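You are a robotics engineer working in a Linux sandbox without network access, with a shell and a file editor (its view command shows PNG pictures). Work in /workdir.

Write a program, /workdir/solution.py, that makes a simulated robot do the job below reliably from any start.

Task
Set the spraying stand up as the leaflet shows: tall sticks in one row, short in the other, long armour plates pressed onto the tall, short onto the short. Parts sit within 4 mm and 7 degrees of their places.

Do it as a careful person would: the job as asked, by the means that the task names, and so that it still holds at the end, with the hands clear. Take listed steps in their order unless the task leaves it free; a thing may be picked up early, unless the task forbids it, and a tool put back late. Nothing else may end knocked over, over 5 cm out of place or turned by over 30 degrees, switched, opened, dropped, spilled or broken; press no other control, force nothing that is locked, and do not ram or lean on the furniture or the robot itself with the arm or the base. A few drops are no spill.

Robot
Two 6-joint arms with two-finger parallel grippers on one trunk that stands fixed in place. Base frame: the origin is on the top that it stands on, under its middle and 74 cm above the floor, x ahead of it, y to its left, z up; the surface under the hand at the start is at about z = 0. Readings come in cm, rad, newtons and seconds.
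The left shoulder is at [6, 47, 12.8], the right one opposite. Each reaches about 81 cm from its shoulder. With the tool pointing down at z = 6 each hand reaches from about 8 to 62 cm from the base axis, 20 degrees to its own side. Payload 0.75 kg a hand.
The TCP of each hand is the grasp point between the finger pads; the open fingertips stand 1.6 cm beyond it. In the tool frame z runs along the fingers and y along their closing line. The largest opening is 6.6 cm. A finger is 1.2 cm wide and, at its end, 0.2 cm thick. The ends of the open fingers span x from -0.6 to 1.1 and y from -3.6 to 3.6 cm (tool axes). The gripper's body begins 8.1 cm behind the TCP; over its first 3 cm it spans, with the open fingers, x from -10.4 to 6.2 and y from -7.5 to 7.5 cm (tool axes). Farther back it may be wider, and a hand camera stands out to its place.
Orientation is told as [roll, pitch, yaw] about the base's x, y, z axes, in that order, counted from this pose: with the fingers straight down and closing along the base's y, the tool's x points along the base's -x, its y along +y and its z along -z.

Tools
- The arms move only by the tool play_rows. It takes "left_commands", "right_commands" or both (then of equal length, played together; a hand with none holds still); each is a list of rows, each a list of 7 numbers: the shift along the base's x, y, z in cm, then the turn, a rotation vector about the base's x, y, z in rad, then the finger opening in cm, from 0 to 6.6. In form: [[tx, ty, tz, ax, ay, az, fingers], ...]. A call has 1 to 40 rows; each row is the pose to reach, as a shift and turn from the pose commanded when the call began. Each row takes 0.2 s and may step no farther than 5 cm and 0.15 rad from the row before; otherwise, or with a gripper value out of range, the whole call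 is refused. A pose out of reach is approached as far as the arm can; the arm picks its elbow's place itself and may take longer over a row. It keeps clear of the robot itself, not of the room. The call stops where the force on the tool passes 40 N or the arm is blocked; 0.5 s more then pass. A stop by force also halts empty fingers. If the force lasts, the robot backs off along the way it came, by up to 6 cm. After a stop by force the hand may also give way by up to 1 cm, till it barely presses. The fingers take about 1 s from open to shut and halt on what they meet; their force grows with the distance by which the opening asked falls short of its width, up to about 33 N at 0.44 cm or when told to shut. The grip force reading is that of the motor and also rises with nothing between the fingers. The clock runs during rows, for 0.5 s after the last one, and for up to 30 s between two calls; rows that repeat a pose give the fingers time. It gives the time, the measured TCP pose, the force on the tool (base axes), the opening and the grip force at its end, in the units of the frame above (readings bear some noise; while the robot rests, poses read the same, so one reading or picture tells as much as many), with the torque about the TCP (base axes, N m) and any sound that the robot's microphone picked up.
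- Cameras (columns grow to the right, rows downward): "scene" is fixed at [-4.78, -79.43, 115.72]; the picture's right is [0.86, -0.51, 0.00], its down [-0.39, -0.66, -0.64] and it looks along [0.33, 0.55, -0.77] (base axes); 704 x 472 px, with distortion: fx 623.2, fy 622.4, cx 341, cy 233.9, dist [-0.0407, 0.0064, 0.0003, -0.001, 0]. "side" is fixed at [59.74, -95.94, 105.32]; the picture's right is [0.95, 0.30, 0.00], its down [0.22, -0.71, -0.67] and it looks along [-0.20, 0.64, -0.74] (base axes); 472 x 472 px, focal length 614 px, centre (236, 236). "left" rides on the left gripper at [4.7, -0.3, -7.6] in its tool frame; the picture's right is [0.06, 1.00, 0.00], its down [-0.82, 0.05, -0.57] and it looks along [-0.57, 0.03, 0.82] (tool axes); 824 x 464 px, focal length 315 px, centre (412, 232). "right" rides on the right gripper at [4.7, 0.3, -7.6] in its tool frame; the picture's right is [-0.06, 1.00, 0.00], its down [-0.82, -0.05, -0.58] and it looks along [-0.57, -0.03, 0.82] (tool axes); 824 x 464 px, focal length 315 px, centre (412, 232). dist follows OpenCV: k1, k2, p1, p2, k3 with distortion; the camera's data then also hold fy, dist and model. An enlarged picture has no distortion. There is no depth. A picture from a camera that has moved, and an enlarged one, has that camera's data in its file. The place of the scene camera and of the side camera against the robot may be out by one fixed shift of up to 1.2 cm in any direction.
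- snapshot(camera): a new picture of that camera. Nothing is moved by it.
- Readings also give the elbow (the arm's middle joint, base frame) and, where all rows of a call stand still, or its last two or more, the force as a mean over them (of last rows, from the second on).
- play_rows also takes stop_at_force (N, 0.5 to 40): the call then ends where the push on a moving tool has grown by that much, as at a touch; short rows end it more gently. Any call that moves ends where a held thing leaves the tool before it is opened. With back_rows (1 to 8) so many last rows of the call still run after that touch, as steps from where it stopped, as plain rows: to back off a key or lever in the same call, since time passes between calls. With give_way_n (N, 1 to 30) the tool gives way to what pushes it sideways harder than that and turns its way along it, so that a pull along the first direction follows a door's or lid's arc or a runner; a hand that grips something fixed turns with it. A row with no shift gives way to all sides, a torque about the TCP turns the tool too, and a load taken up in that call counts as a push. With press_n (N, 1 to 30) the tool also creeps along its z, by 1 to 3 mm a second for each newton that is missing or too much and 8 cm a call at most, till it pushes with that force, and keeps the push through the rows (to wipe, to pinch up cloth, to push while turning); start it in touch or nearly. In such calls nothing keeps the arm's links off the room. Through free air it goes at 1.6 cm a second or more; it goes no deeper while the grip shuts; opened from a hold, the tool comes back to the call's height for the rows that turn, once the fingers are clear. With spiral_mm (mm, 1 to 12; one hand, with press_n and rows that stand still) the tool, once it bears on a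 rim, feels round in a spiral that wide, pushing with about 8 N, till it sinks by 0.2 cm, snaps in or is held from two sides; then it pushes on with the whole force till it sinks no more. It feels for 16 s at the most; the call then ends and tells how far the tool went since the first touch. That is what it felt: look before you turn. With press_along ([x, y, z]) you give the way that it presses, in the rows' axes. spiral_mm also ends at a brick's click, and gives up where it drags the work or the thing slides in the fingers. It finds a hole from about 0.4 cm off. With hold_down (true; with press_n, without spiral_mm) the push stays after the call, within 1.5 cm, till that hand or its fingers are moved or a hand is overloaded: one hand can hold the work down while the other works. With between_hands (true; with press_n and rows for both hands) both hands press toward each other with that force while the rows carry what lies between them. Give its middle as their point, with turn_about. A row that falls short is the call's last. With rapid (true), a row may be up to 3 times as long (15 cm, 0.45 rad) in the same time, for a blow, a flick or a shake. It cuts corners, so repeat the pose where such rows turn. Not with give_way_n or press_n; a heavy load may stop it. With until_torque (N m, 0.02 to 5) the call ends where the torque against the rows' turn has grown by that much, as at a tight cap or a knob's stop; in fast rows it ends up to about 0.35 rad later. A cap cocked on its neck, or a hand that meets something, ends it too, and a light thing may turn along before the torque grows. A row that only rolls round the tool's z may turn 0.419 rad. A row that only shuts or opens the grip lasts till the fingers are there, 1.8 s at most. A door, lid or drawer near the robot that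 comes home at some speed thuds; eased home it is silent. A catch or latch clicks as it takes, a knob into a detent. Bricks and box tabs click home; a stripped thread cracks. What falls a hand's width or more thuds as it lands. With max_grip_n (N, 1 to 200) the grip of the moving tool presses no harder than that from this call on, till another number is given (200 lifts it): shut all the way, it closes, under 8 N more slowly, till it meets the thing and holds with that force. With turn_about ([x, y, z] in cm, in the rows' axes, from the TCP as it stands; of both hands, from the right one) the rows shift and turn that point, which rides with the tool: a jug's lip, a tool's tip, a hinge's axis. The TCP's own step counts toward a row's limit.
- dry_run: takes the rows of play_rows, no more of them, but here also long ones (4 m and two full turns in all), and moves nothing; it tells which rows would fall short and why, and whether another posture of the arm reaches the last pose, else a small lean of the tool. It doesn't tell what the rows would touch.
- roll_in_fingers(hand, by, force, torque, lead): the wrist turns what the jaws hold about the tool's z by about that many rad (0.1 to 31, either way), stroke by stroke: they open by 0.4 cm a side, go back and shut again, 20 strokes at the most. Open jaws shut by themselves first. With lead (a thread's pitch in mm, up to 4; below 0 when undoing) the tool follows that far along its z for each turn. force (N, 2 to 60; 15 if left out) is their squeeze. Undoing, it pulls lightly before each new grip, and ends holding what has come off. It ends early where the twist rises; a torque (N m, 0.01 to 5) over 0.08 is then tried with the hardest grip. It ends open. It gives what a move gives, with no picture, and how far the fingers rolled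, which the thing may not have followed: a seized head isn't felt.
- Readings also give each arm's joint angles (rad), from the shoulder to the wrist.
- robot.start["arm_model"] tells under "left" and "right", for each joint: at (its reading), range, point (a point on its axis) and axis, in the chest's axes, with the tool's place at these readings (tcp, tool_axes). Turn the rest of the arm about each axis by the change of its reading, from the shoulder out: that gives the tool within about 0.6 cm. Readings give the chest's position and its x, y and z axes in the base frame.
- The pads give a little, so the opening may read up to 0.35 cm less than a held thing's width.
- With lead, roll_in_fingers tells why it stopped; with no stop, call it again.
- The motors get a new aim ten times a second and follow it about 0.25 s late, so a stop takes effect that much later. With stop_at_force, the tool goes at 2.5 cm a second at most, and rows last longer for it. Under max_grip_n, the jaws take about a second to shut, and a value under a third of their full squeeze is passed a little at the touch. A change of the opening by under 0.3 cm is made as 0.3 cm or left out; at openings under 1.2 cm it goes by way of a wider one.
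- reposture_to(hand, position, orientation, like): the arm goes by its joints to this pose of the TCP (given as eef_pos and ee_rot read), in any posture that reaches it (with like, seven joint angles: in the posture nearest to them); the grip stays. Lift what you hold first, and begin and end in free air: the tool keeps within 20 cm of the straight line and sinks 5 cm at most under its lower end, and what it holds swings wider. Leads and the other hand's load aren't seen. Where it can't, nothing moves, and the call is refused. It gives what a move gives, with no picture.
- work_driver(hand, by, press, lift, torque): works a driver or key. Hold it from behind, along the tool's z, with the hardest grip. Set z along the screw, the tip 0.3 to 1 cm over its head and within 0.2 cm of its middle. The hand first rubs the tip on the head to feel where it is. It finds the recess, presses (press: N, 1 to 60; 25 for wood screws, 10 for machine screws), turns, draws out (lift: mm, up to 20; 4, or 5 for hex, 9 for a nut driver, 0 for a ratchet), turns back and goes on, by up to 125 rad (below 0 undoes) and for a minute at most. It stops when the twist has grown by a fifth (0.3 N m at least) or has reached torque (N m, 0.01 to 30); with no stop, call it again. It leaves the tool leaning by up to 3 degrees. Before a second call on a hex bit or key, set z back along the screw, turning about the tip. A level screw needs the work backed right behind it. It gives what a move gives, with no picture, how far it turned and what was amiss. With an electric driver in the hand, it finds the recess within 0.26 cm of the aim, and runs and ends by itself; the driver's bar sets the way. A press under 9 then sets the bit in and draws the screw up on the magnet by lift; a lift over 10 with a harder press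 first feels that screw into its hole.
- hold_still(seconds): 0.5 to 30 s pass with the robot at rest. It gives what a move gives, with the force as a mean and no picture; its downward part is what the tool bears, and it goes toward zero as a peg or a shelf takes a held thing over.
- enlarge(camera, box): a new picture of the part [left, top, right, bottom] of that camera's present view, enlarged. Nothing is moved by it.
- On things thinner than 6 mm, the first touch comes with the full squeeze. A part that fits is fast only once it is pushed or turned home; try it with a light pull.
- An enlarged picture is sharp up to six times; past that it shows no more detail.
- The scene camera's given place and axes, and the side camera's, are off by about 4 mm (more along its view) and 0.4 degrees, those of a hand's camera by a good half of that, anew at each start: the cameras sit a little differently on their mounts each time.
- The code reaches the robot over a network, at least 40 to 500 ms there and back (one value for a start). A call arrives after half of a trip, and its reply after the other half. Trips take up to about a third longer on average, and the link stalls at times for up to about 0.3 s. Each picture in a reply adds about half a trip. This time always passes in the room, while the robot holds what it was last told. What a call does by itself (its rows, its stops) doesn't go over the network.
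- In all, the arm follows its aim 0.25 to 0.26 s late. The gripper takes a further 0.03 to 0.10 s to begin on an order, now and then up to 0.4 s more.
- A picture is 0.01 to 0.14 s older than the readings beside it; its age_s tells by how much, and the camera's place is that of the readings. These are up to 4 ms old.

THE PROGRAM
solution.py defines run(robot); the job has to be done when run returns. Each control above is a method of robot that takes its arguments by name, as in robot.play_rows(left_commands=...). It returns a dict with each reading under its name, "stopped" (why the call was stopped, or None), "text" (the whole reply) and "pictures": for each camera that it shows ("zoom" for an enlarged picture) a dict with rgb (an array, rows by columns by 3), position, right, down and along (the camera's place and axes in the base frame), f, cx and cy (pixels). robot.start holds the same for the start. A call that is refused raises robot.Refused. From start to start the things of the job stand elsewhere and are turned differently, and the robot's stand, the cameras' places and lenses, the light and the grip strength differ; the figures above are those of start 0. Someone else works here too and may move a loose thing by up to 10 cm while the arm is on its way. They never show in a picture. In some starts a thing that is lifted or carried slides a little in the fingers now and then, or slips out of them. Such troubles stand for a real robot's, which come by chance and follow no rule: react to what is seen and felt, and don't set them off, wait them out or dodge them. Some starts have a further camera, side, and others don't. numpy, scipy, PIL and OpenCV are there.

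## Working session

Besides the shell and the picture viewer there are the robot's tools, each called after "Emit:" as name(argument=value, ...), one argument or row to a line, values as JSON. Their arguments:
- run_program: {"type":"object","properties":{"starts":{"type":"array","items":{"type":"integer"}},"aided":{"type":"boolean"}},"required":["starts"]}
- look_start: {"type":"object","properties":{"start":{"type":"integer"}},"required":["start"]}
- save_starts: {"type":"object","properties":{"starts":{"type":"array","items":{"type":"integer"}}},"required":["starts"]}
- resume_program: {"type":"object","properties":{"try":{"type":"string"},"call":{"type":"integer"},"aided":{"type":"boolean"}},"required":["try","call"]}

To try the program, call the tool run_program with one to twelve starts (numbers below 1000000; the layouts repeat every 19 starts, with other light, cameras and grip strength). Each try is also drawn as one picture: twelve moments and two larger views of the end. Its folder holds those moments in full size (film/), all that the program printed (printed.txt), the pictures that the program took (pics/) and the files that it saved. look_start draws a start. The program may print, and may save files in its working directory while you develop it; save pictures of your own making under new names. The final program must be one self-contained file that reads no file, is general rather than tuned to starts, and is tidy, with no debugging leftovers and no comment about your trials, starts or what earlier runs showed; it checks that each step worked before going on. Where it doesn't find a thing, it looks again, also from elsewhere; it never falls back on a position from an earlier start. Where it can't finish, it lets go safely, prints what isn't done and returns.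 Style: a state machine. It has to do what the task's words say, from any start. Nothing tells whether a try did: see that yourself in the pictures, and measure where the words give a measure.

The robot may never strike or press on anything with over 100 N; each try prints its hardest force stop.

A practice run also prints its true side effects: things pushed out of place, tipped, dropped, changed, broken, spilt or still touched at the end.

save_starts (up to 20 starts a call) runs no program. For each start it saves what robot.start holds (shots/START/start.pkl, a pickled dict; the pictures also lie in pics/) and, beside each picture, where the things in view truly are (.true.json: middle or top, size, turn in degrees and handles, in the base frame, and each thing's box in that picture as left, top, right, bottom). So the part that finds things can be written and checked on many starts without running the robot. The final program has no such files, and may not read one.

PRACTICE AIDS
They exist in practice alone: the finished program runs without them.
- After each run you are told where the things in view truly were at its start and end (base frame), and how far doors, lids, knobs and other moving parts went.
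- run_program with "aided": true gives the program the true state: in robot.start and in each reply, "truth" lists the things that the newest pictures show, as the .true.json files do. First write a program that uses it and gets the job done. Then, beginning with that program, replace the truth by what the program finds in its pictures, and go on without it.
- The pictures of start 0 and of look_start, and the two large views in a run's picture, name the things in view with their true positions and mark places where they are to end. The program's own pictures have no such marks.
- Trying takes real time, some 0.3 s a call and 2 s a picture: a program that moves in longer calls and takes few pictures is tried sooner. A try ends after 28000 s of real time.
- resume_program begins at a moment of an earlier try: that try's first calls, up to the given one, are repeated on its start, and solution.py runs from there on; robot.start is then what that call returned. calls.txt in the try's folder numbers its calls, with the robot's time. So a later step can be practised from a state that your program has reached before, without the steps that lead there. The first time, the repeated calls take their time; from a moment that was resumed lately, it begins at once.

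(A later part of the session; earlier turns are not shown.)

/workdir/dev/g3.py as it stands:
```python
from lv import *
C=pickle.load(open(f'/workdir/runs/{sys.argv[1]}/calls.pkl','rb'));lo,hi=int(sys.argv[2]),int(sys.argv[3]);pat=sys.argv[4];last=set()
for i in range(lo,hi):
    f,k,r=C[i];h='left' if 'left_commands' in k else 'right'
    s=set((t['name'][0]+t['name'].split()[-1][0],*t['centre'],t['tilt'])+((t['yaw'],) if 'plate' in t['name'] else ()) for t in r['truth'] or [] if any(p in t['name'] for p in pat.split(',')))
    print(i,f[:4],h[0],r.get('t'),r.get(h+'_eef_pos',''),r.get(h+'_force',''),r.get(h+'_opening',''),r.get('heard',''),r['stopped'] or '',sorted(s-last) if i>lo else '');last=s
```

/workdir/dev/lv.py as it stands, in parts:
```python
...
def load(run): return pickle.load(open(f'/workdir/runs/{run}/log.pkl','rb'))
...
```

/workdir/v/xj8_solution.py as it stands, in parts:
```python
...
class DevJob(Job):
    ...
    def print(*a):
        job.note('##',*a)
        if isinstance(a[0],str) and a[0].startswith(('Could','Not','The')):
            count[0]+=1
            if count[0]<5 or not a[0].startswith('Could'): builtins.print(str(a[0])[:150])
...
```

Emit:
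run_program(
  starts=[100,101,102,103,104,105,106,107,108,109,110,111],
  aided=true,
)

```text
start 100: the program ran to its end; ended at 1490 s after 859 calls; force stops 0; side effects: none; picture: runs/034_start100/film.png
truly, at the start (base frame, cm): tall painting stick middle [39.0, 19.0, 6.1], turned -90.0 degrees; tall painting stick middle [39.0, 24.0, 6.1], turned -90.0 degrees; tall painting stick middle [39.0, 29.0, 6.1], turned -90.0 degrees; tall painting stick middle [39.0, 34.0, 6.1], turned -90.0 degrees; short painting stick middle [39.0, -19.0, 4.6], turned -90.0 degrees; short painting stick middle [39.0, -24.0, 4.6], turned -90.0 degrees; short painting stick middle [39.0, -29.0, 4.6], turned -90.0 degrees; short painting stick middle [39.0, -34.0, 4.6], turned -90.0 degrees; long bent armour plate middle [47.0, 17.7, 0.9], turned 73.0 degrees; long bent armour plate middle [47.1, 38.2, 0.9], turned 110.0 degrees; long bent armour plate middle [21.8, 37.2, 1.5], turned 17.0 degrees; long bent armour plate middle [24.9, 0.0, 1.5], turned -59.0 degrees; short bent armour plate middle [26.9, -16.5, 1.5], turned -110.0 degrees; short bent armour plate middle [43.9, -39.0, 1.5], turned 174.0 degrees; short bent armour plate middle [18.0, 5.7, 1.5], turned -161.0 degrees; short bent armour plate middle [21.7, -29.6, 1.5], turned -146.0 degrees
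truly, at the end (base frame, cm): tall painting stick middle [39.1, -8.1, 6.5], turned -105.0 degrees; tall painting stick middle [39.2, 2.7, 6.5], turned -83.0 degrees; tall painting stick middle [39.2, -2.7, 6.5], turned -127.0 degrees; tall painting stick middle [39.2, 8.0, 6.5], turned -170.0 degrees; short painting stick middle [33.8, 8.1, 5.0], turned -147.0 degrees; short painting stick middle [33.8, 2.7, 5.0], turned -141.0 degrees; short painting stick middle [33.8, -8.1, 5.0], turned -100.0 degrees; short painting stick middle [33.8, -2.8, 5.0], turned -120.0 degrees; long bent armour plate middle [39.2, 8.0, 11.2], turned 90.0 degrees; long bent armour plate middle [39.1, -8.1, 11.2], turned 90.0 degrees; long bent armour plate middle [39.2, 2.7, 11.2], turned -90.0 degrees; long bent armour plate middle [39.2, -2.7, 11.2], turned -91.0 degrees; short bent armour plate middle [33.8, -8.1, 8.2], turned -90.0 degrees; short bent armour plate middle [33.8, -2.8, 8.2], turned -90.0 degrees; short bent armour plate middle [33.8, 2.7, 8.2], turned -89.0 degrees; short bent armour plate middle [33.8, 8.1, 8.2], turned 90.0 degrees
Could not press a plate onto its stick: the long plate finds no stick under it
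Could not press a plate onto its stick: the long plate finds no stick under it
The stand is set up.
real 2606 cpu 185 troubles 2

start 101: the program ran to its end; ended at 1027 s after 650 calls; force stops 0; side effects: none; picture: runs/034_start101/film.png
truly, at the start (base frame, cm): tall painting stick middle [39.0, 19.0, 6.1], turned -90.0 degrees; tall painting stick middle [39.0, 24.0, 6.1], turned -90.0 degrees; tall painting stick middle [39.0, 29.0, 6.1], turned -90.0 degrees; tall painting stick middle [39.0, 34.0, 6.1], turned -90.0 degrees; short painting stick middle [39.0, -19.0, 4.6], turned -90.0 degrees; short painting stick middle [39.0, -24.0, 4.6], turned -90.0 degrees; short painting stick middle [39.0, -29.0, 4.6], turned -90.0 degrees; short painting stick middle [39.0, -34.0, 4.6], turned -90.0 degrees; long bent armour plate middle [26.3, -9.1, 1.5], turned 150.0 degrees; long bent armour plate middle [26.6, 39.2, 1.5], turned -12.0 degrees; long bent armour plate middle [22.6, 7.8, 1.5], turned -118.0 degrees; long bent armour plate middle [16.7, 16.4, 1.5], turned -46.0 degrees; short bent armour plate middle [26.5, -1.2, 1.5], turned 69.0 degrees; short bent armour plate middle [26.3, -34.2, 1.5], turned 84.0 degrees; short bent armour plate middle [23.0, -20.1, 1.5], turned -138.0 degrees; short bent armour plate middle [14.2, -23.9, 0.7], turned 74.0 degrees
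truly, at the end (base frame, cm): tall painting stick middle [39.2, -8.1, 6.5], turned -164.0 degrees; tall painting stick middle [39.2, 2.7, 6.5], turned -89.0 degrees; tall painting stick middle [39.2, -2.7, 6.5], turned -80.0 degrees; tall painting stick middle [39.1, 8.1, 6.5], turned -120.0 degrees; short painting stick middle [33.7, 8.1, 5.0], turned -143.0 degrees; short painting stick middle [33.9, -8.1, 5.0], turned -106.0 degrees; short painting stick middle [33.8, -2.7, 5.0], turned -120.0 degrees; short painting stick middle [33.8, 2.7, 5.0], turned -112.0 degrees; long bent armour plate middle [39.2, -8.1, 11.2], turned 91.0 degrees; long bent armour plate middle [39.2, 2.7, 11.2], turned -89.0 degrees; long bent armour plate middle [39.2, -2.7, 11.2], turned -91.0 degrees; long bent armour plate middle [39.1, 8.1, 11.2], turned -89.0 degrees; short bent armour plate middle [33.7, 8.1, 8.2], turned 91.0 degrees; short bent armour plate middle [33.8, -2.7, 8.2], turned 91.0 degrees; short bent armour plate middle [33.8, 2.7, 8.2], turned -89.0 degrees; short bent armour plate middle [33.9, -8.1, 8.2], turned 91.0 degrees
Could not close the fingers on the part: the short plate is not where it was
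The stand is set up.
real 1880 cpu 135 troubles 1

start 102: the program ran to its end; ended at 1156 s after 677 calls; force stops 0; side effects: none; picture: runs/034_start102/film.png
truly, at the start (base frame, cm): tall painting stick middle [44.0, 19.0, 6.1], turned -90.0 degrees; tall painting stick middle [44.0, 24.0, 6.1], turned -90.0 degrees; tall painting stick middle [44.0, 29.0, 6.1], turned -90.0 degrees; tall painting stick middle [44.0, 34.0, 6.1], turned -90.0 degrees; short painting stick middle [44.0, -19.0, 4.6], turned -90.0 degrees; short painting stick middle [44.0, -24.0, 4.6], turned -90.0 degrees; short painting stick middle [44.0, -29.0, 4.6], turned -90.0 degrees; short painting stick middle [44.0, -34.0, 4.6], turned -90.0 degrees; long bent armour plate middle [38.9, 16.5, 1.5], turned 111.0 degrees; long bent armour plate middle [52.7, 27.8, 0.9], turned -116.0 degrees; long bent armour plate middle [28.1, -9.2, 1.5], turned -151.0 degrees; long bent armour plate middle [21.8, 16.7, 1.5], turned 123.0 degrees; short bent armour plate middle [31.7, -0.6, 1.5], turned -16.0 degrees; short bent armour plate middle [42.8, -40.7, 1.2], turned -117.0 degrees; short bent armour plate middle [24.9, -1.0, 1.5], turned -122.0 degrees; short bent armour plate middle [30.0, -23.4, 1.5], turned -44.0 degrees
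truly, at the end (base frame, cm): tall painting stick middle [44.3, -8.0, 6.5], turned 180.0 degrees; tall painting stick middle [44.1, 8.2, 6.5], turned -122.0 degrees; tall painting stick middle [44.2, 2.8, 6.5], turned -109.0 degrees; tall painting stick middle [44.3, -2.6, 6.5], turned -134.0 degrees; short painting stick middle [38.8, 8.1, 5.0], turned -31.0 degrees; short painting stick middle [39.0, -8.1, 5.0], turned -112.0 degrees; short painting stick middle [38.9, -2.7, 5.0], turned -113.0 degrees; short painting stick middle [38.8, 2.7, 5.0], turned -131.0 degrees; long bent armour plate middle [44.2, 2.8, 11.2], turned 91.0 degrees; long bent armour plate middle [44.1, 8.2, 11.2], turned -91.0 degrees; long bent armour plate middle [44.3, -2.6, 11.2], turned -90.0 degrees; long bent armour plate middle [44.3, -8.0, 11.2], turned 89.0 degrees; short bent armour plate middle [38.9, -2.7, 8.2], turned 90.0 degrees; short bent armour plate middle [38.8, 2.7, 8.2], turned 91.0 degrees; short bent armour plate middle [38.8, 8.1, 8.2], turned -90.0 degrees; short bent armour plate middle [39.0, -8.1, 8.2], turned 90.0 degrees
Could not put a stick into its hole: the tall stick misses its hole
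Could not close the fingers on the part: the fingers do not get down to the short plate
The stand is set up.
real 2193 cpu 123 troubles 2

start 103: the program ran to its end; ended at 1047 s after 645 calls; force stops 0; side effects: none; picture: runs/034_start103/film.png
truly, at the start (base frame, cm): tall painting stick middle [44.0, 14.0, 6.1], turned -90.0 degrees; tall painting stick middle [44.0, 19.0, 6.1], turned -90.0 degrees; tall painting stick middle [44.0, 24.0, 6.1], turned -90.0 degrees; tall painting stick middle [44.0, 29.0, 6.1], turned -90.0 degrees; short painting stick middle [44.0, -24.0, 4.6], turned -90.0 degrees; short painting stick middle [44.0, -29.0, 4.6], turned -90.0 degrees; short painting stick middle [44.0, -34.0, 4.6], turned -90.0 degrees; short painting stick middle [44.0, -39.0, 4.6], turned -90.0 degrees; long bent armour plate middle [48.5, 16.5, 1.5], turned -170.0 degrees; long bent armour plate middle [40.4, 34.9, 1.5], turned -123.0 degrees; long bent armour plate middle [24.4, -2.3, 1.5], turned -36.0 degrees; long bent armour plate middle [26.7, 8.0, 1.5], turned 126.0 degrees; short bent armour plate middle [31.3, 1.0, 1.5], turned -11.0 degrees; short bent armour plate middle [37.1, -31.7, 1.5], turned -120.0 degrees; short bent armour plate middle [25.4, -12.4, 1.5], turned -105.0 degrees; short bent armour plate middle [29.3, -36.2, 1.5], turned -48.0 degrees
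truly, at the end (base frame, cm): tall painting stick middle [44.2, -13.1, 6.5], turned 128.0 degrees; tall painting stick middle [44.2, -7.7, 6.5], turned -163.0 degrees; tall painting stick middle [44.1, 3.1, 6.5], turned -105.0 degrees; tall painting stick middle [44.2, -2.3, 6.5], turned -88.0 degrees; short painting stick middle [38.8, -13.1, 5.0], turned -114.0 degrees; short painting stick middle [38.8, -7.7, 5.0], turned -116.0 degrees; short painting stick middle [38.7, 3.1, 5.0], turned -58.0 degrees; short painting stick middle [38.8, -2.3, 5.0], turned -89.0 degrees; long bent armour plate middle [44.2, -7.7, 11.2], turned 91.0 degrees; long bent armour plate middle [44.2, -13.1, 11.2], turned 90.0 degrees; long bent armour plate middle [44.1, 3.1, 11.2], turned -89.0 degrees; long bent armour plate middle [44.2, -2.3, 11.2], turned 89.0 degrees; short bent armour plate middle [38.7, 3.1, 8.2], turned -90.0 degrees; short bent armour plate middle [38.8, -13.1, 8.2], turned -91.0 degrees; short bent armour plate middle [38.8, -2.3, 8.2], turned -89.0 degrees; short bent armour plate middle [38.8, -7.7, 8.2], turned 91.0 degrees
Could not put a stick into its hole: the tall stick misses its hole
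The stand is set up.
real 2039 cpu 117 troubles 1

start 104: the program ran to its end; ended at 1411 s after 709 calls; force stops 0; side effects: none; picture: runs/034_start104/film.png
truly, at the start (base frame, cm): tall painting stick middle [39.0, 19.0, 6.1], turned -90.0 degrees; tall painting stick middle [39.0, 24.0, 6.1], turned -90.0 degrees; tall painting stick middle [39.0, 29.0, 6.1], turned -90.0 degrees; tall painting stick middle [39.0, 34.0, 6.1], turned -90.0 degrees; short painting stick middle [39.0, -19.0, 4.6], turned -90.0 degrees; short painting stick middle [39.0, -24.0, 4.6], turned -90.0 degrees; short painting stick middle [39.0, -29.0, 4.6], turned -90.0 degrees; short painting stick middle [39.0, -34.0, 4.6], turned -90.0 degrees; long bent armour plate middle [35.1, 18.8, 1.5], turned -111.0 degrees; long bent armour plate middle [30.2, 31.9, 1.5], turned 99.0 degrees; long bent armour plate middle [23.8, -8.5, 1.5], turned -18.0 degrees; long bent armour plate middle [23.3, 4.7, 1.5], turned 25.0 degrees; short bent armour plate middle [47.0, -1.7, 0.9], turned -51.0 degrees; short bent armour plate middle [44.2, -41.5, 0.7], turned 7.0 degrees; short bent armour plate middle [21.5, -21.3, 1.5], turned -46.0 degrees; short bent armour plate middle [13.7, -30.7, 0.9], turned 88.0 degrees
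truly, at the end (base frame, cm): tall painting stick middle [39.3, -8.1, 6.5], turned -163.0 degrees; tall painting stick middle [39.3, -2.7, 6.5], turned -75.0 degrees; tall painting stick middle [39.3, 2.7, 6.5], turned -57.0 degrees; tall painting stick middle [39.2, 8.1, 6.5], turned -94.0 degrees; short painting stick middle [33.9, 8.1, 5.0], turned -146.0 degrees; short painting stick middle [33.9, -8.1, 5.0], turned -144.0 degrees; short painting stick middle [33.9, -2.8, 5.0], turned -129.0 degrees; short painting stick middle [33.8, 2.7, 5.0], turned -112.0 degrees; long bent armour plate middle [39.2, 8.1, 11.2], turned 92.0 degrees; long bent armour plate middle [39.3, -8.1, 11.2], turned -90.0 degrees; long bent armour plate middle [39.3, 2.7, 11.2], turned -90.0 degrees; long bent armour plate middle [39.3, -2.7, 11.2], turned 90.0 degrees; short bent armour plate middle [33.9, -8.1, 8.2], turned -90.0 degrees; short bent armour plate middle [33.9, -2.8, 8.2], turned 89.0 degrees; short bent armour plate middle [33.9, 8.1, 8.2], turned -91.0 degrees; short bent armour plate middle [33.8, 2.7, 8.2], turned -89.0 degrees
The stand is set up.
real 2581 cpu 149 troubles 0

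start 105: the program ran to its end; ended at 1062 s after 648 calls; force stops 0; side effects: none; picture: runs/034_start105/film.png
truly, at the start (base frame, cm): tall painting stick middle [44.0, 19.0, 6.1], turned -90.0 degrees; tall painting stick middle [44.0, 24.0, 6.1], turned -90.0 degrees; tall painting stick middle [44.0, 29.0, 6.1], turned -90.0 degrees; tall painting stick middle [44.0, 34.0, 6.1], turned -90.0 degrees; short painting stick middle [44.0, -19.0, 4.6], turned -90.0 degrees; short painting stick middle [44.0, -24.0, 4.6], turned -90.0 degrees; short painting stick middle [44.0, -29.0, 4.6], turned -90.0 degrees; short painting stick middle [44.0, -34.0, 4.6], turned -90.0 degrees; long bent armour plate middle [38.9, 18.4, 1.5], turned 8.0 degrees; long bent armour plate middle [52.1, 38.3, 1.0], turned 120.0 degrees; long bent armour plate middle [23.5, 34.3, 1.5], turned 123.0 degrees; long bent armour plate middle [26.0, -2.2, 1.5], turned 62.0 degrees; short bent armour plate middle [35.6, -20.1, 1.5], turned 171.0 degrees; short bent armour plate middle [33.7, -34.8, 1.5], turned -155.0 degrees; short bent armour plate middle [24.1, -20.1, 1.5], turned 17.0 degrees; short bent armour plate middle [27.5, -34.1, 1.5], turned 45.0 degrees
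truly, at the end (base frame, cm): tall painting stick middle [44.2, -8.1, 6.5], turned -178.0 degrees; tall painting stick middle [44.2, 2.8, 6.5], turned -74.0 degrees; tall painting stick middle [44.2, 8.2, 6.5], turned -105.0 degrees; tall painting stick middle [44.2, -2.7, 6.5], turned -119.0 degrees; short painting stick middle [38.8, 8.2, 5.0], turned -32.0 degrees; short painting stick middle [38.9, -8.0, 5.0], turned -104.0 degrees; short painting stick middle [38.8, -2.7, 5.0], turned -121.0 degrees; short painting stick middle [38.8, 2.7, 5.0], turned -124.0 degrees; long bent armour plate middle [44.2, -8.1, 11.2], turned -90.0 degrees; long bent armour plate middle [44.2, 8.2, 11.2], turned -90.0 degrees; long bent armour plate middle [44.2, 2.8, 11.2], turned -89.0 degrees; long bent armour plate middle [44.2, -2.7, 11.2], turned 91.0 degrees; short bent armour plate middle [38.9, -8.0, 8.2], turned -90.0 degrees; short bent armour plate middle [38.8, 8.2, 8.2], turned -89.0 degrees; short bent armour plate middle [38.8, 2.7, 8.2], turned 90.0 degrees; short bent armour plate middle [38.8, -2.7, 8.2], turned 90.0 degrees
Could not hover over the part and measure it: the long plate does not show where it was
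The stand is set up.
real 1884 cpu 113 troubles 1

start 106: the program ran to its end; ended at 1247 s after 709 calls; force stops 0; side effects: none; picture: runs/034_start106/film.png
truly, at the start (base frame, cm): tall painting stick middle [44.0, 19.0, 6.1], turned -90.0 degrees; tall painting stick middle [44.0, 24.0, 6.1], turned -90.0 degrees; tall painting stick middle [44.0, 29.0, 6.1], turned -90.0 degrees; tall painting stick middle [44.0, 34.0, 6.1], turned -90.0 degrees; short painting stick middle [44.0, -19.0, 4.6], turned -90.0 degrees; short painting stick middle [44.0, -24.0, 4.6], turned -90.0 degrees; short painting stick middle [44.0, -29.0, 4.6], turned -90.0 degrees; short painting stick middle [44.0, -34.0, 4.6], turned -90.0 degrees; long bent armour plate middle [38.9, 16.7, 1.5], turned 84.0 degrees; long bent armour plate middle [51.8, 37.8, 1.2], turned 149.0 degrees; long bent armour plate middle [19.1, -1.1, 1.2], turned -6.0 degrees; long bent armour plate middle [23.1, 23.8, 1.5], turned -173.0 degrees; short bent armour plate middle [43.6, -14.0, 1.5], turned 171.0 degrees; short bent armour plate middle [43.7, -38.4, 1.5], turned -47.0 degrees; short bent armour plate middle [19.2, -7.3, 0.9], turned 74.0 degrees; short bent armour plate middle [24.3, -31.3, 1.5], turned -177.0 degrees
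truly, at the end (base frame, cm): tall painting stick middle [44.1, -8.1, 6.5], turned 180.0 degrees; tall painting stick middle [44.2, 8.1, 6.5], turned -106.0 degrees; tall painting stick middle [44.1, 2.7, 6.5], turned -89.0 degrees; tall painting stick middle [44.2, -2.7, 6.5], turned -135.0 degrees; short painting stick middle [38.7, 2.7, 5.0], turned -121.0 degrees; short painting stick middle [38.8, 8.1, 5.0], turned -48.0 degrees; short painting stick middle [38.7, -8.1, 5.0], turned -128.0 degrees; short painting stick middle [38.8, -2.7, 5.0], turned -120.0 degrees; long bent armour plate middle [44.1, 2.7, 11.2], turned 90.0 degrees; long bent armour plate middle [44.2, 8.1, 11.2], turned 91.0 degrees; long bent armour plate middle [44.2, -2.7, 11.2], turned -91.0 degrees; long bent armour plate middle [44.1, -8.1, 11.2], turned 90.0 degrees; short bent armour plate middle [38.7, 2.7, 8.2], turned 90.0 degrees; short bent armour plate middle [38.8, -2.7, 8.2], turned -91.0 degrees; short bent armour plate middle [38.7, -8.1, 8.2], turned -91.0 degrees; short bent armour plate middle [38.8, 8.1, 8.2], turned -90.0 degrees
Could not close the fingers on the part: the long plate is not where it was
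Could not put a stick into its hole: the short stick misses its hole
Could not hover over the part and measure it: the short plate does not show where it was
Could not close the fingers on the part: the short plate is not where it was
The stand is set up.
real 2210 cpu 189 troubles 4

start 107: the program ran to its end; ended at 1202 s after 732 calls; force stops 1, the hardest at 40 N; side effects: none; picture: runs/034_start107/film.png
truly, at the start (base frame, cm): tall painting stick middle [39.0, 19.0, 6.1], turned -90.0 degrees; tall painting stick middle [39.0, 24.0, 6.1], turned -90.0 degrees; tall painting stick middle [39.0, 29.0, 6.1], turned -90.0 degrees; tall painting stick middle [39.0, 34.0, 6.1], turned -90.0 degrees; short painting stick middle [39.0, -19.0, 4.6], turned -90.0 degrees; short painting stick middle [39.0, -24.0, 4.6], turned -90.0 degrees; short painting stick middle [39.0, -29.0, 4.6], turned -90.0 degrees; short painting stick middle [39.0, -34.0, 4.6], turned -90.0 degrees; long bent armour plate middle [33.8, 15.4, 1.5], turned 25.0 degrees; long bent armour plate middle [46.6, 41.2, 0.7], turned -90.0 degrees; long bent armour plate middle [14.5, -3.3, 1.2], turned 44.0 degrees; long bent armour plate middle [8.5, 14.0, 0.7], turned -43.0 degrees; short bent armour plate middle [44.2, -18.7, 1.5], turned 24.0 degrees; short bent armour plate middle [35.1, -29.5, 1.5], turned -151.0 degrees; short bent armour plate middle [20.1, -9.8, 1.5], turned 131.0 degrees; short bent armour plate middle [18.8, -33.8, 1.5], turned 110.0 degrees
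truly, at the end (base frame, cm): tall painting stick middle [39.3, -8.0, 6.5], turned -123.0 degrees; tall painting stick middle [39.3, 8.2, 6.5], turned -149.0 degrees; tall painting stick middle [39.3, 2.8, 6.5], turned -66.0 degrees; tall painting stick middle [39.3, -2.6, 6.5], turned -150.0 degrees; short painting stick middle [33.9, 8.2, 5.0], turned -124.0 degrees; short painting stick middle [33.9, -8.0, 5.0], turned -175.0 degrees; short painting stick middle [33.9, -2.6, 5.0], turned -113.0 degrees; short painting stick middle [33.9, 2.8, 5.0], turned -116.0 degrees; long bent armour plate middle [39.3, 8.2, 11.2], turned 89.0 degrees; long bent armour plate middle [39.3, 2.8, 11.2], turned 91.0 degrees; long bent armour plate middle [39.3, -8.0, 11.2], turned -90.0 degrees; long bent armour plate middle [39.3, -2.6, 11.2], turned 90.0 degrees; short bent armour plate middle [33.9, 2.8, 8.2], turned 90.0 degrees; short bent armour plate middle [33.9, -8.0, 8.2], turned -90.0 degrees; short bent armour plate middle [33.9, 8.2, 8.2], turned 90.0 degrees; short bent armour plate middle [33.9, -2.6, 8.2], turned -90.0 degrees
Could not press a plate onto its stick: the long plate finds no stick under it
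Could not line the part up just above its place: the long plate does not come over its place
Could not try a plate lightly on a stick: the right arm was stopped: stopped in row 3 (right hand): the force on the tool passed its limit at 40 N (th
The stand is set up.
real 2258 cpu 149 troubles 3

start 108: the program ran to its end; ended at 1017 s after 632 calls; force stops 0; side effects: none; picture: runs/034_start108/film.png
truly, at the start (base frame, cm): tall painting stick middle [39.0, 19.0, 6.1], turned -90.0 degrees; tall painting stick middle [39.0, 24.0, 6.1], turned -90.0 degrees; tall painting stick middle [39.0, 29.0, 6.1], turned -90.0 degrees; tall painting stick middle [39.0, 34.0, 6.1], turned -90.0 degrees; short painting stick middle [39.0, -19.0, 4.6], turned -90.0 degrees; short painting stick middle [39.0, -24.0, 4.6], turned -90.0 degrees; short painting stick middle [39.0, -29.0, 4.6], turned -90.0 degrees; short painting stick middle [39.0, -34.0, 4.6], turned -90.0 degrees; long bent armour plate middle [27.9, 10.2, 1.5], turned -90.0 degrees; long bent armour plate middle [28.8, 39.3, 1.5], turned 61.0 degrees; long bent armour plate middle [18.5, 19.4, 1.5], turned 11.0 degrees; long bent armour plate middle [19.4, 3.2, 1.5], turned 47.0 degrees; short bent armour plate middle [43.4, -14.7, 1.5], turned -16.0 degrees; short bent armour plate middle [37.0, -39.1, 1.5], turned -68.0 degrees; short bent armour plate middle [23.6, -7.4, 1.5], turned -124.0 degrees; short bent armour plate middle [15.9, -29.8, 1.5], turned 150.0 degrees
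truly, at the end (base frame, cm): tall painting stick middle [39.2, 8.1, 6.5], turned -105.0 degrees; tall painting stick middle [39.2, 2.7, 6.5], turned -89.0 degrees; tall painting stick middle [39.1, -2.7, 6.5], turned -115.0 degrees; tall painting stick middle [39.2, -8.1, 6.5], turned -110.0 degrees; short painting stick middle [33.8, 8.1, 5.0], turned -149.0 degrees; short painting stick middle [33.8, -8.1, 5.0], turned -109.0 degrees; short painting stick middle [33.8, -2.7, 5.0], turned -125.0 degrees; short painting stick middle [33.7, 2.7, 5.0], turned -123.0 degrees; long bent armour plate middle [39.2, 8.1, 11.2], turned -91.0 degrees; long bent armour plate middle [39.2, -8.1, 11.2], turned 90.0 degrees; long bent armour plate middle [39.1, -2.7, 11.2], turned 92.0 degrees; long bent armour plate middle [39.2, 2.7, 11.2], turned 91.0 degrees; short bent armour plate middle [33.8, -8.1, 8.2], turned -90.0 degrees; short bent armour plate middle [33.8, -2.7, 8.2], turned 90.0 degrees; short bent armour plate middle [33.8, 8.1, 8.2], turned -90.0 degrees; short bent armour plate middle [33.7, 2.7, 8.2], turned -90.0 degrees
Could not line the part up just above its place: the short plate does not come over its place
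The stand is set up.
real 1949 cpu 137 troubles 1

start 109: the program ran to its end; ended at 1224 s after 707 calls; force stops 0; side effects: none; picture: runs/034_start109/film.png
truly, at the start (base frame, cm): tall painting stick middle [44.0, 19.0, 6.1], turned -90.0 degrees; tall painting stick middle [44.0, 24.0, 6.1], turned -90.0 degrees; tall painting stick middle [44.0, 29.0, 6.1], turned -90.0 degrees; tall painting stick middle [44.0, 34.0, 6.1], turned -90.0 degrees; short painting stick middle [44.0, -19.0, 4.6], turned -90.0 degrees; short painting stick middle [44.0, -24.0, 4.6], turned -90.0 degrees; short painting stick middle [44.0, -29.0, 4.6], turned -90.0 degrees; short painting stick middle [44.0, -34.0, 4.6], turned -90.0 degrees; long bent armour plate middle [49.6, 12.0, 1.5], turned 90.0 degrees; long bent armour plate middle [37.4, 39.1, 1.5], turned -25.0 degrees; long bent armour plate middle [23.0, -9.2, 1.5], turned 20.0 degrees; long bent armour plate middle [27.6, 30.4, 1.5], turned 125.0 degrees; short bent armour plate middle [43.5, -14.8, 1.5], turned 19.0 degrees; short bent armour plate middle [39.3, -39.3, 1.5], turned -106.0 degrees; short bent armour plate middle [21.1, -2.0, 1.5], turned 168.0 degrees; short bent armour plate middle [14.7, -22.1, 0.7], turned 167.0 degrees
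truly, at the end (base frame, cm): tall painting stick middle [44.2, -8.0, 6.5], turned -178.0 degrees; tall painting stick middle [44.2, 2.8, 6.5], turned -84.0 degrees; tall painting stick middle [44.1, 8.1, 6.5], turned -99.0 degrees; tall painting stick middle [44.2, -2.7, 6.5], turned -118.0 degrees; short painting stick middle [38.8, 8.1, 5.0], turned -33.0 degrees; short painting stick middle [38.8, -8.1, 5.0], turned -107.0 degrees; short painting stick middle [38.8, 2.7, 5.0], turned -112.0 degrees; short painting stick middle [38.8, -2.7, 5.0], turned -122.0 degrees; long bent armour plate middle [44.1, 8.1, 11.2], turned 92.0 degrees; long bent armour plate middle [44.2, -8.0, 11.2], turned -90.0 degrees; long bent armour plate middle [44.2, -2.7, 11.2], turned -89.0 degrees; long bent armour plate middle [44.2, 2.8, 11.2], turned -89.0 degrees; short bent armour plate middle [38.8, -8.1, 8.2], turned -89.0 degrees; short bent armour plate middle [38.8, 8.1, 8.2], turned -92.0 degrees; short bent armour plate middle [38.8, 2.7, 8.2], turned 91.0 degrees; short bent armour plate middle [38.8, -2.7, 8.2], turned -90.0 degrees
Could not put a stick into its hole: the tall stick misses its hole
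The stand is set up.
real 2187 cpu 175 troubles 1

start 110: the program ran to its end; ended at 1020 s after 629 calls; force stops 0; side effects: none; picture: runs/034_start110/film.png
truly, at the start (base frame, cm): tall painting stick middle [44.0, 14.0, 6.1], turned -90.0 degrees; tall painting stick middle [44.0, 19.0, 6.1], turned -90.0 degrees; tall painting stick middle [44.0, 24.0, 6.1], turned -90.0 degrees; tall painting stick middle [44.0, 29.0, 6.1], turned -90.0 degrees; short painting stick middle [44.0, -24.0, 4.6], turned -90.0 degrees; short painting stick middle [44.0, -29.0, 4.6], turned -90.0 degrees; short painting stick middle [44.0, -34.0, 4.6], turned -90.0 degrees; short painting stick middle [44.0, -39.0, 4.6], turned -90.0 degrees; long bent armour plate middle [50.2, 14.8, 1.5], turned 157.0 degrees; long bent armour plate middle [48.8, 23.2, 1.5], turned 70.0 degrees; long bent armour plate middle [27.3, -16.2, 1.5], turned -99.0 degrees; long bent armour plate middle [14.9, 11.4, 0.7], turned 29.0 degrees; short bent armour plate middle [32.2, -19.4, 1.5], turned 68.0 degrees; short bent armour plate middle [40.8, -29.5, 1.5], turned -111.0 degrees; short bent armour plate middle [14.3, -4.5, 0.7], turned -17.0 degrees; short bent armour plate middle [17.1, -30.2, 0.7], turned 35.0 degrees
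truly, at the end (base frame, cm): tall painting stick middle [44.2, -13.0, 6.5], turned 179.0 degrees; tall painting stick middle [44.2, -7.6, 6.5], turned -166.0 degrees; tall painting stick middle [44.1, 3.2, 6.5], turned -105.0 degrees; tall painting stick middle [44.2, -2.2, 6.5], turned -105.0 degrees; short painting stick middle [38.7, 3.2, 5.0], turned -51.0 degrees; short painting stick middle [38.8, -13.0, 5.0], turned -105.0 degrees; short painting stick middle [38.7, -7.6, 5.0], turned -119.0 degrees; short painting stick middle [38.8, -2.3, 5.0], turned -118.0 degrees; long bent armour plate middle [44.1, 3.2, 11.2], turned 91.0 degrees; long bent armour plate middle [44.2, -7.6, 11.2], turned -90.0 degrees; long bent armour plate middle [44.2, -2.2, 11.2], turned 89.0 degrees; long bent armour plate middle [44.2, -13.0, 11.2], turned 90.0 degrees; short bent armour plate middle [38.8, -2.3, 8.2], turned 90.0 degrees; short bent armour plate middle [38.8, -13.0, 8.2], turned 90.0 degrees; short bent armour plate middle [38.7, 3.2, 8.2], turned -90.0 degrees; short bent armour plate middle [38.7, -7.6, 8.2], turned 89.0 degrees
The stand is set up.
real 1777 cpu 132 troubles 0

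start 111: the program ran to its end; ended at 1208 s after 635 calls; force stops 0; side effects: none; picture: runs/034_start111/film.png
truly, at the start (base frame, cm): tall painting stick middle [44.0, 14.0, 6.1], turned -90.0 degrees; tall painting stick middle [44.0, 19.0, 6.1], turned -90.0 degrees; tall painting stick middle [44.0, 24.0, 6.1], turned -90.0 degrees; tall painting stick middle [44.0, 29.0, 6.1], turned -90.0 degrees; short painting stick middle [44.0, -24.0, 4.6], turned -90.0 degrees; short painting stick middle [44.0, -29.0, 4.6], turned -90.0 degrees; short painting stick middle [44.0, -34.0, 4.6], turned -90.0 degrees; short painting stick middle [44.0, -39.0, 4.6], turned -90.0 degrees; long bent armour plate middle [31.2, -2.1, 1.5], turned 13.0 degrees; long bent armour plate middle [30.1, 32.7, 1.5], turned 161.0 degrees; long bent armour plate middle [18.1, -14.3, 0.7], turned 177.0 degrees; long bent armour plate middle [27.2, -7.0, 1.5], turned -142.0 degrees; short bent armour plate middle [32.6, -16.5, 1.5], turned 142.0 degrees; short bent armour plate middle [50.4, -42.9, 1.5], turned -17.0 degrees; short bent armour plate middle [21.1, -0.9, 1.5], turned -41.0 degrees; short bent armour plate middle [20.0, -34.3, 1.3], turned -54.0 degrees
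truly, at the end (base frame, cm): tall painting stick middle [44.2, -13.1, 6.5], turned 167.0 degrees; tall painting stick middle [44.2, -7.7, 6.5], turned 179.0 degrees; tall painting stick middle [44.2, 3.1, 6.5], turned -92.0 degrees; tall painting stick middle [44.3, -2.3, 6.5], turned -114.0 degrees; short painting stick middle [38.8, -7.7, 5.0], turned -36.0 degrees; short painting stick middle [38.9, 3.1, 5.0], turned -60.0 degrees; short painting stick middle [38.9, -13.1, 5.0], turned -85.0 degrees; short painting stick middle [38.9, -2.3, 5.0], turned -121.0 degrees; long bent armour plate middle [44.2, -7.7, 11.2], turned 89.0 degrees; long bent armour plate middle [44.2, 3.1, 11.2], turned -91.0 degrees; long bent armour plate middle [44.2, -13.1, 11.2], turned -90.0 degrees; long bent armour plate middle [44.3, -2.3, 11.2], turned -90.0 degrees; short bent armour plate middle [38.8, -7.7, 8.2], turned 92.0 degrees; short bent armour plate middle [38.9, -2.3, 8.2], turned 89.0 degrees; short bent armour plate middle [38.9, 3.1, 8.2], turned -90.0 degrees; short bent armour plate middle [38.9, -13.1, 8.2], turned -90.0 degrees
The stand is set up.
real 2200 cpu 136 troubles 0
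```

```bash
cd /workdir; cp -r src src_034; cd dev; python3 g6.py 034 | cut -c1-200; grep -a -n -B3 -A3 "no stick under\|was stopped" ../runs/034_start10[07]/trace.txt | cut -c22-200
```

```text
34_start100 145 ('TRY_ON', 1) r tcp in stand [ 2.7 -8.5 12.3] F [0.5, 0.3, 5.4] J [ 0 74] 
34_start100 146 ('TRY_ON', 2) r tcp in stand [ 2.7 -8.5 12.2] F [3.0, 2.8, 9.3] J [110] 
34_start104 502 ('TRY_ON', 1) r tcp in stand [-3.4  8.2 10. ] F [0.8, 1.5, 3.1] J [ 1  1  1  0 23 10  7] 
34_start104 503 ('TRY_ON', 2) r tcp in stand [-3.3  8.3  9.8] F [2.5, 6.2, 8.4] J [ 0  0  0  0 16  0  0] 
34_start107 166 ('TRY_ON', 2) r tcp in stand [ 2.3  2.  13. ] F [11.8, 16.0, 2.0] J [34  7 22] 
34_start107 167 ('TRY_ON', 3) r tcp in stand [ 2.2  1.8 12.6] F [10.6, 15.6, 2.7] J [ 5 38] 
trace.txt-55-CARRY>ALIGN call 222-224 look 61 t 402.0 cpu 0.3 
trace.txt-56-ALIGN>TRY_ON call 224-229 look 63 t None cpu 1.9 
trace.txt-57-TRY_ON>PRESS call 229-236 look 63 t 418.9 cpu 0.0 
trace.txt:58:## Could not press a plate onto its stick: the long plate finds no stick under it
trace.txt-59-PRESS>RECOVER call 236-243 look 64 t None cpu 0.3 
trace.txt-60-RECOVER>CARRY call 243-250 look 64 t 438.1 cpu 0.0 
trace.txt-61-CARRY>ALIGN call 250-252 look 65 t 441.0 cpu 0.2 
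trace.txt-62-ALIGN>TRY_ON call 252-258 look 67 t None cpu 2.3 
trace.txt-63-TRY_ON>PRESS call 258-263 look 67 t 456.9 cpu 0.0 
trace.txt:64:## Could not press a plate onto its stick: the long plate finds no stick under it
trace.txt-65-PRESS>RECOVER call 263-269 look 68 t None cpu 0.2 
trace.txt-66-RECOVER>CARRY call 269-275 look 68 t 472.5 cpu 0.0 
trace.txt-67-CARRY>ALIGN call 275-278 look 69 t 481.5 cpu 0.2 

trace.txt-43-CARRY>ALIGN call 173-175 look 53 t 324.0 cpu 0.3 
trace.txt-44-ALIGN>TRY_ON call 175-180 look 55 t None cpu 0.8 
trace.txt-45-TRY_ON>PRESS call 180-187 look 55 t 339.7 cpu 0.0 
trace.txt:46:## Could not press a plate onto its stick: the long plate finds no stick under it
trace.txt-47-PRESS>RECOVER call 187-193 look 56 t None cpu 0.3 
trace.txt-48-RECOVER>CARRY call 193-198 look 56 t 355.1 cpu 0.0 
trace.txt-49-CARRY>ALIGN call 198-200 look 57 t 357.2 cpu 0.3 

trace.txt-159-GRIP>CARRY call 603-611 look 149 t 1011.0 cpu 1.7 
trace.txt-160-CARRY>ALIGN call 611-613 look 150 t 1015.9 cpu 0.2 
trace.txt-161-ALIGN>TRY_ON call 613-618 look 152 t None cpu 1.6 
trace.txt:162:## Could not try a plate lightly on a stick: the right arm was stopped: stopped in row 3 (right hand): the force on the tool passed its limit at 40 N (the readings a
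trace.txt-163-TRY_ON>RECOVER call 618-620 look 152 t 1025.3 cpu 0.0 
trace.txt-164-RECOVER>CARRY call 620-626 look 152 t 1034.4 cpu 0.0 
trace.txt-165-CARRY>ALIGN call 626-628 look 153 t 1036.8 cpu 0.2 
```

```bash
cd /workdir/dev; sed -n 28,62p ../runs/034_start100/trace.txt | cut -c1-150; python3 g3.py 034_start100 141 150 "tall,long" | cut -c1-260; python3 g3.py 034_start107 613 622 "short" | cut -c1-300; python3 - <<'E'
import pickle,numpy as np
np.set_printoptions(precision=3,suppress=True,linewidth=200)
C=pickle.load(open('/workdir/runs/034_start107/calls.pkl','rb'))
for i in range(614,620):
    if C[i][0]=='play_rows': print(i,np.array(list(C[i][1].values())[0]))
print(C[619][2]['stopped'])
E
```

```text
GRIP>CARRY call 103-110 look 37 t 221.6 cpu 0.2 
CARRY>ALIGN call 110-112 look 38 t 225.0 cpu 0.2 
ALIGN>INSERT call 112-120 look 41 t None cpu 4.2 
INSERT>RELEASE call 120-125 look 42 t 243.0 cpu 0.2 
RELEASE>CHECK call 125-127 look 42 t 246.7 cpu 0.0 
CHECK>CHOOSE call 127-128 look 43 t None cpu 2.9 [ 0.01 -0.01 -0.02 -0.2   0.18  0.51]False
CHOOSE>APPROACH call 128-128 look 43 t None cpu 0.3 right long plate [24.87  0.1   1.44] up[ 0.   -0.01  1.  ] w1.8 -> 1 cost 3.0 z[-0.13  0.23 -0.97]
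APPROACH>GRIP call 128-132 look 44 t None cpu 2.2 
GRIP>CARRY call 132-137 look 45 t 271.5 cpu 0.5 
CARRY>ALIGN call 137-139 look 46 t 274.9 cpu 0.1 
ALIGN>TRY_ON call 139-144 look 48 t None cpu 0.8 
TRY_ON>CARRY call 144-153 look 48 t 294.9 cpu 0.1 
CARRY>ALIGN call 153-155 look 49 t 297.0 cpu 0.2 
ALIGN>TRY_ON call 155-161 look 51 t None cpu 3.0 
TRY_ON>PRESS call 161-169 look 51 t 317.2 cpu 0.0 
PRESS>RELEASE call 169-181 look 51 t 333.4 cpu 0.1 
RELEASE>CHECK call 181-183 look 51 t 337.3 cpu 0.0 
CHECK>CHOOSE call 183-184 look 52 t None cpu 0.4 [-0.04 -0.03  0.08 -0.1   0.77 -0.61]True
CHOOSE>APPROACH call 184-184 look 52 t None cpu 0.2 left long plate [22.09 37.4   1.45] up[0.   0.01 1.  ] w1.8 -> 0 cost 4.2 z[-0.59 -0.16 -0.79]
APPROACH>GRIP call 184-187 look 53 t None cpu 1.2 
GRIP>CARRY call 187-192 look 54 t 355.4 cpu 0.6 
CARRY>ALIGN call 192-194 look 55 t 360.1 cpu 0.1 
ALIGN>TRY_ON call 194-198 look 57 t None cpu 0.9 
TRY_ON>CARRY call 198-207 look 57 t 377.7 cpu 0.0 
CARRY>ALIGN call 207-209 look 58 t 379.7 cpu 0.1 
ALIGN>TRY_ON call 209-215 look 60 t None cpu 2.0 
TRY_ON>CARRY call 215-222 look 60 t 399.0 cpu 0.0 
CARRY>ALIGN call 222-224 look 61 t 402.0 cpu 0.3 
ALIGN>TRY_ON call 224-229 look 63 t None cpu 1.9 
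TRY_ON>PRESS call 229-236 look 63 t 418.9 cpu 0.0 
## Could not press a plate onto its stick: the long plate finds no stick under it
PRESS>RECOVER call 236-243 look 64 t None cpu 0.3 
RECOVER>CARRY call 243-250 look 64 t 438.1 cpu 0.0 
CARRY>ALIGN call 250-252 look 65 t 441.0 cpu 0.2 
ALIGN>TRY_ON call 252-258 look 67 t None cpu 2.3 
141 play r 279.2 [39.19, -8.52, 14.05] [2.0, 2.7, 3.5] 1.7   
142 play r 280.9 [39.34, -8.36, 13.63] [1.7, 1.3, 3.7] 1.7   [('lp', 39.3, -8.0, 12.6, 0, -90.0)]
143 snap r None      []
144 play r 282.9 [39.25, -8.44, 12.66] [1.4, 2.3, 3.4] 1.7   [('lp', 39.2, -8.1, 11.6, 0, -90.0)]
145 play r 284.6 [39.15, -8.52, 12.26] [0.5, 0.3, 5.4] 1.7   [('lp', 39.1, -8.1, 11.3, 1, -90.0), ('ts', 39.2, -2.8, 6.5, 2), ('ts', 39.3, 8.1, 6.5, 0), ('ts', 42.0, -1.6, 4.1, 90)]
146 play r 285.9 [39.18, -8.5, 12.25] [3.0, 2.8, 9.3] 1.7   [('lp', 39.2, -8.1, 11.3, 1, -90.0), ('ts', 39.2, -8.1, 6.4, 1), ('ts', 39.2, -2.4, 6.7, 3), ('ts', 43.5, 2.3, 3.6, 106), ('ts', 48.6, 1.6, 0.6, 90)]
147 play r 288.0 [39.12, -8.6, 12.33] [1.0, 1.6, -1.3] 1.7   [('lp', 39.1, -8.2, 11.3, 1, -90.0), ('ts', 39.2, -8.1, 6.5, 1), ('ts', 39.2, -2.7, 6.5, 0), ('ts', 47.4, 4.8, 0.6, 90), ('ts', 49.2, 1.5, 0.6, 90)]
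148 play r 289.6 [39.24, -8.48, 12.73] [-1.3, -1.5, -3.5] 1.7   [('lp', 39.2, -8.1, 11.7, 1, -90.0), ('ts', 39.2, -8.1, 6.5, 0)]
149 play r 290.9 [39.27, -8.45, 12.99] [0.6, -0.1, -2.3] 1.7   [('lp', 39.2, -8.0, 12.0, 1, -90.0)]
613 snap r None      
614 play r 1019.2 [33.88, -8.34, 11.69] [2.2, 3.3, 1.8] 1.72   [('sp', 33.7, -8.5, 10.5, 0, 90.0)]
615 play r 1020.9 [34.07, -7.8, 11.35] [0.3, 1.7, 3.5] 1.72   [('sp', 34.0, -7.9, 10.1, 2, 90.0)]
616 play r 1022.5 [34.03, -7.86, 10.74] [1.5, 0.8, 3.0] 1.72   [('sp', 34.0, -7.9, 9.5, 1, 90.0)]
617 snap r None      []
618 play r 1024.0 [34.04, -7.88, 10.2] [0.9, 1.6, 3.1] 1.72   [('sp', 34.0, -8.0, 9.0, 2, 90.0)]
619 play r 1025.3 [33.91, -7.96, 9.54] [1.3, 1.6, -0.3] 1.72  stopped in row 3 (right hand): the force on the tool passed its limit at 40 N (the readings are from after the stop); the commanded pose is now the measured one [('sp', 33.8, -8.1, 8.3, 1, 90.0), ('sp', 33.9, 8.2, 8.2, 0, 90.0), ('ss', 33
620 play r 1027.0 [34.04, -7.92, 9.97] [0.1, 0.3, -5.2] 1.72   [('sp', 34.0, -8.1, 8.8, 1, 90.0), ('ss', 33.9, -8.0, 5.0, 0), ('ss', 34.0, 2.8, 5.0, 2)]
621 play r 1028.6 [34.11, -7.84, 10.56] [0.6, -0.4, -4.7] 1.72   [('sp', 34.0, -8.0, 9.4, 1, 90.0), ('ss', 33.9, 2.8, 5.0, 2)]
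614 [[-0.098 -0.116 -0.29  -0.008 -0.006 -0.001  0.   ]
 [-0.296 -0.353 -0.863 -0.025 -0.018 -0.002  0.   ]
 [-0.396 -0.474 -1.144 -0.033 -0.024 -0.003  0.   ]
 [-0.396 -0.474 -1.144 -0.033 -0.024 -0.003  0.   ]
 [-0.38  -0.558 -1.148 -0.034 -0.02  -0.003  0.   ]]
615 [[ 0.046  0.162 -0.174  0.006 -0.003  0.001  0.   ]
 [ 0.137  0.484 -0.52   0.018 -0.009  0.002  0.   ]
 [ 0.182  0.643 -0.692  0.024 -0.012  0.002  0.   ]
 [ 0.182  0.643 -0.692  0.024 -0.012  0.002  0.   ]
 [ 0.23   0.534 -0.698  0.02  -0.012  0.001  0.   ]]
616 [[-0.005 -0.001 -0.172  0.    -0.     0.     0.   ]
 [-0.015 -0.005 -0.515  0.001 -0.     0.     0.   ]
 [-0.021 -0.008 -0.687  0.001 -0.     0.001  0.   ]
 [-0.021 -0.008 -0.687  0.001 -0.     0.001  0.   ]
 [-0.103 -0.024 -0.694 -0.003 -0.001  0.001  0.   ]]
618 [[-0.005  0.03  -0.52   0.003 -0.002  0.001  0.   ]
 [-0.005  0.03  -0.52   0.003 -0.002  0.001  0.   ]
 [-0.009 -0.04  -0.525  0.001 -0.     0.     0.   ]]
619 [[-0.046 -0.033 -0.501 -0.001  0.001  0.001  0.   ]
 [-0.046 -0.033 -0.501 -0.001  0.001  0.001  0.   ]
 [-0.073 -0.087 -0.507 -0.004  0.002 -0.     0.   ]]
stopped in row 3 (right hand): the force on the tool passed its limit at 40 N (the readings are from after the stop); the commanded pose is now the measured one
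```

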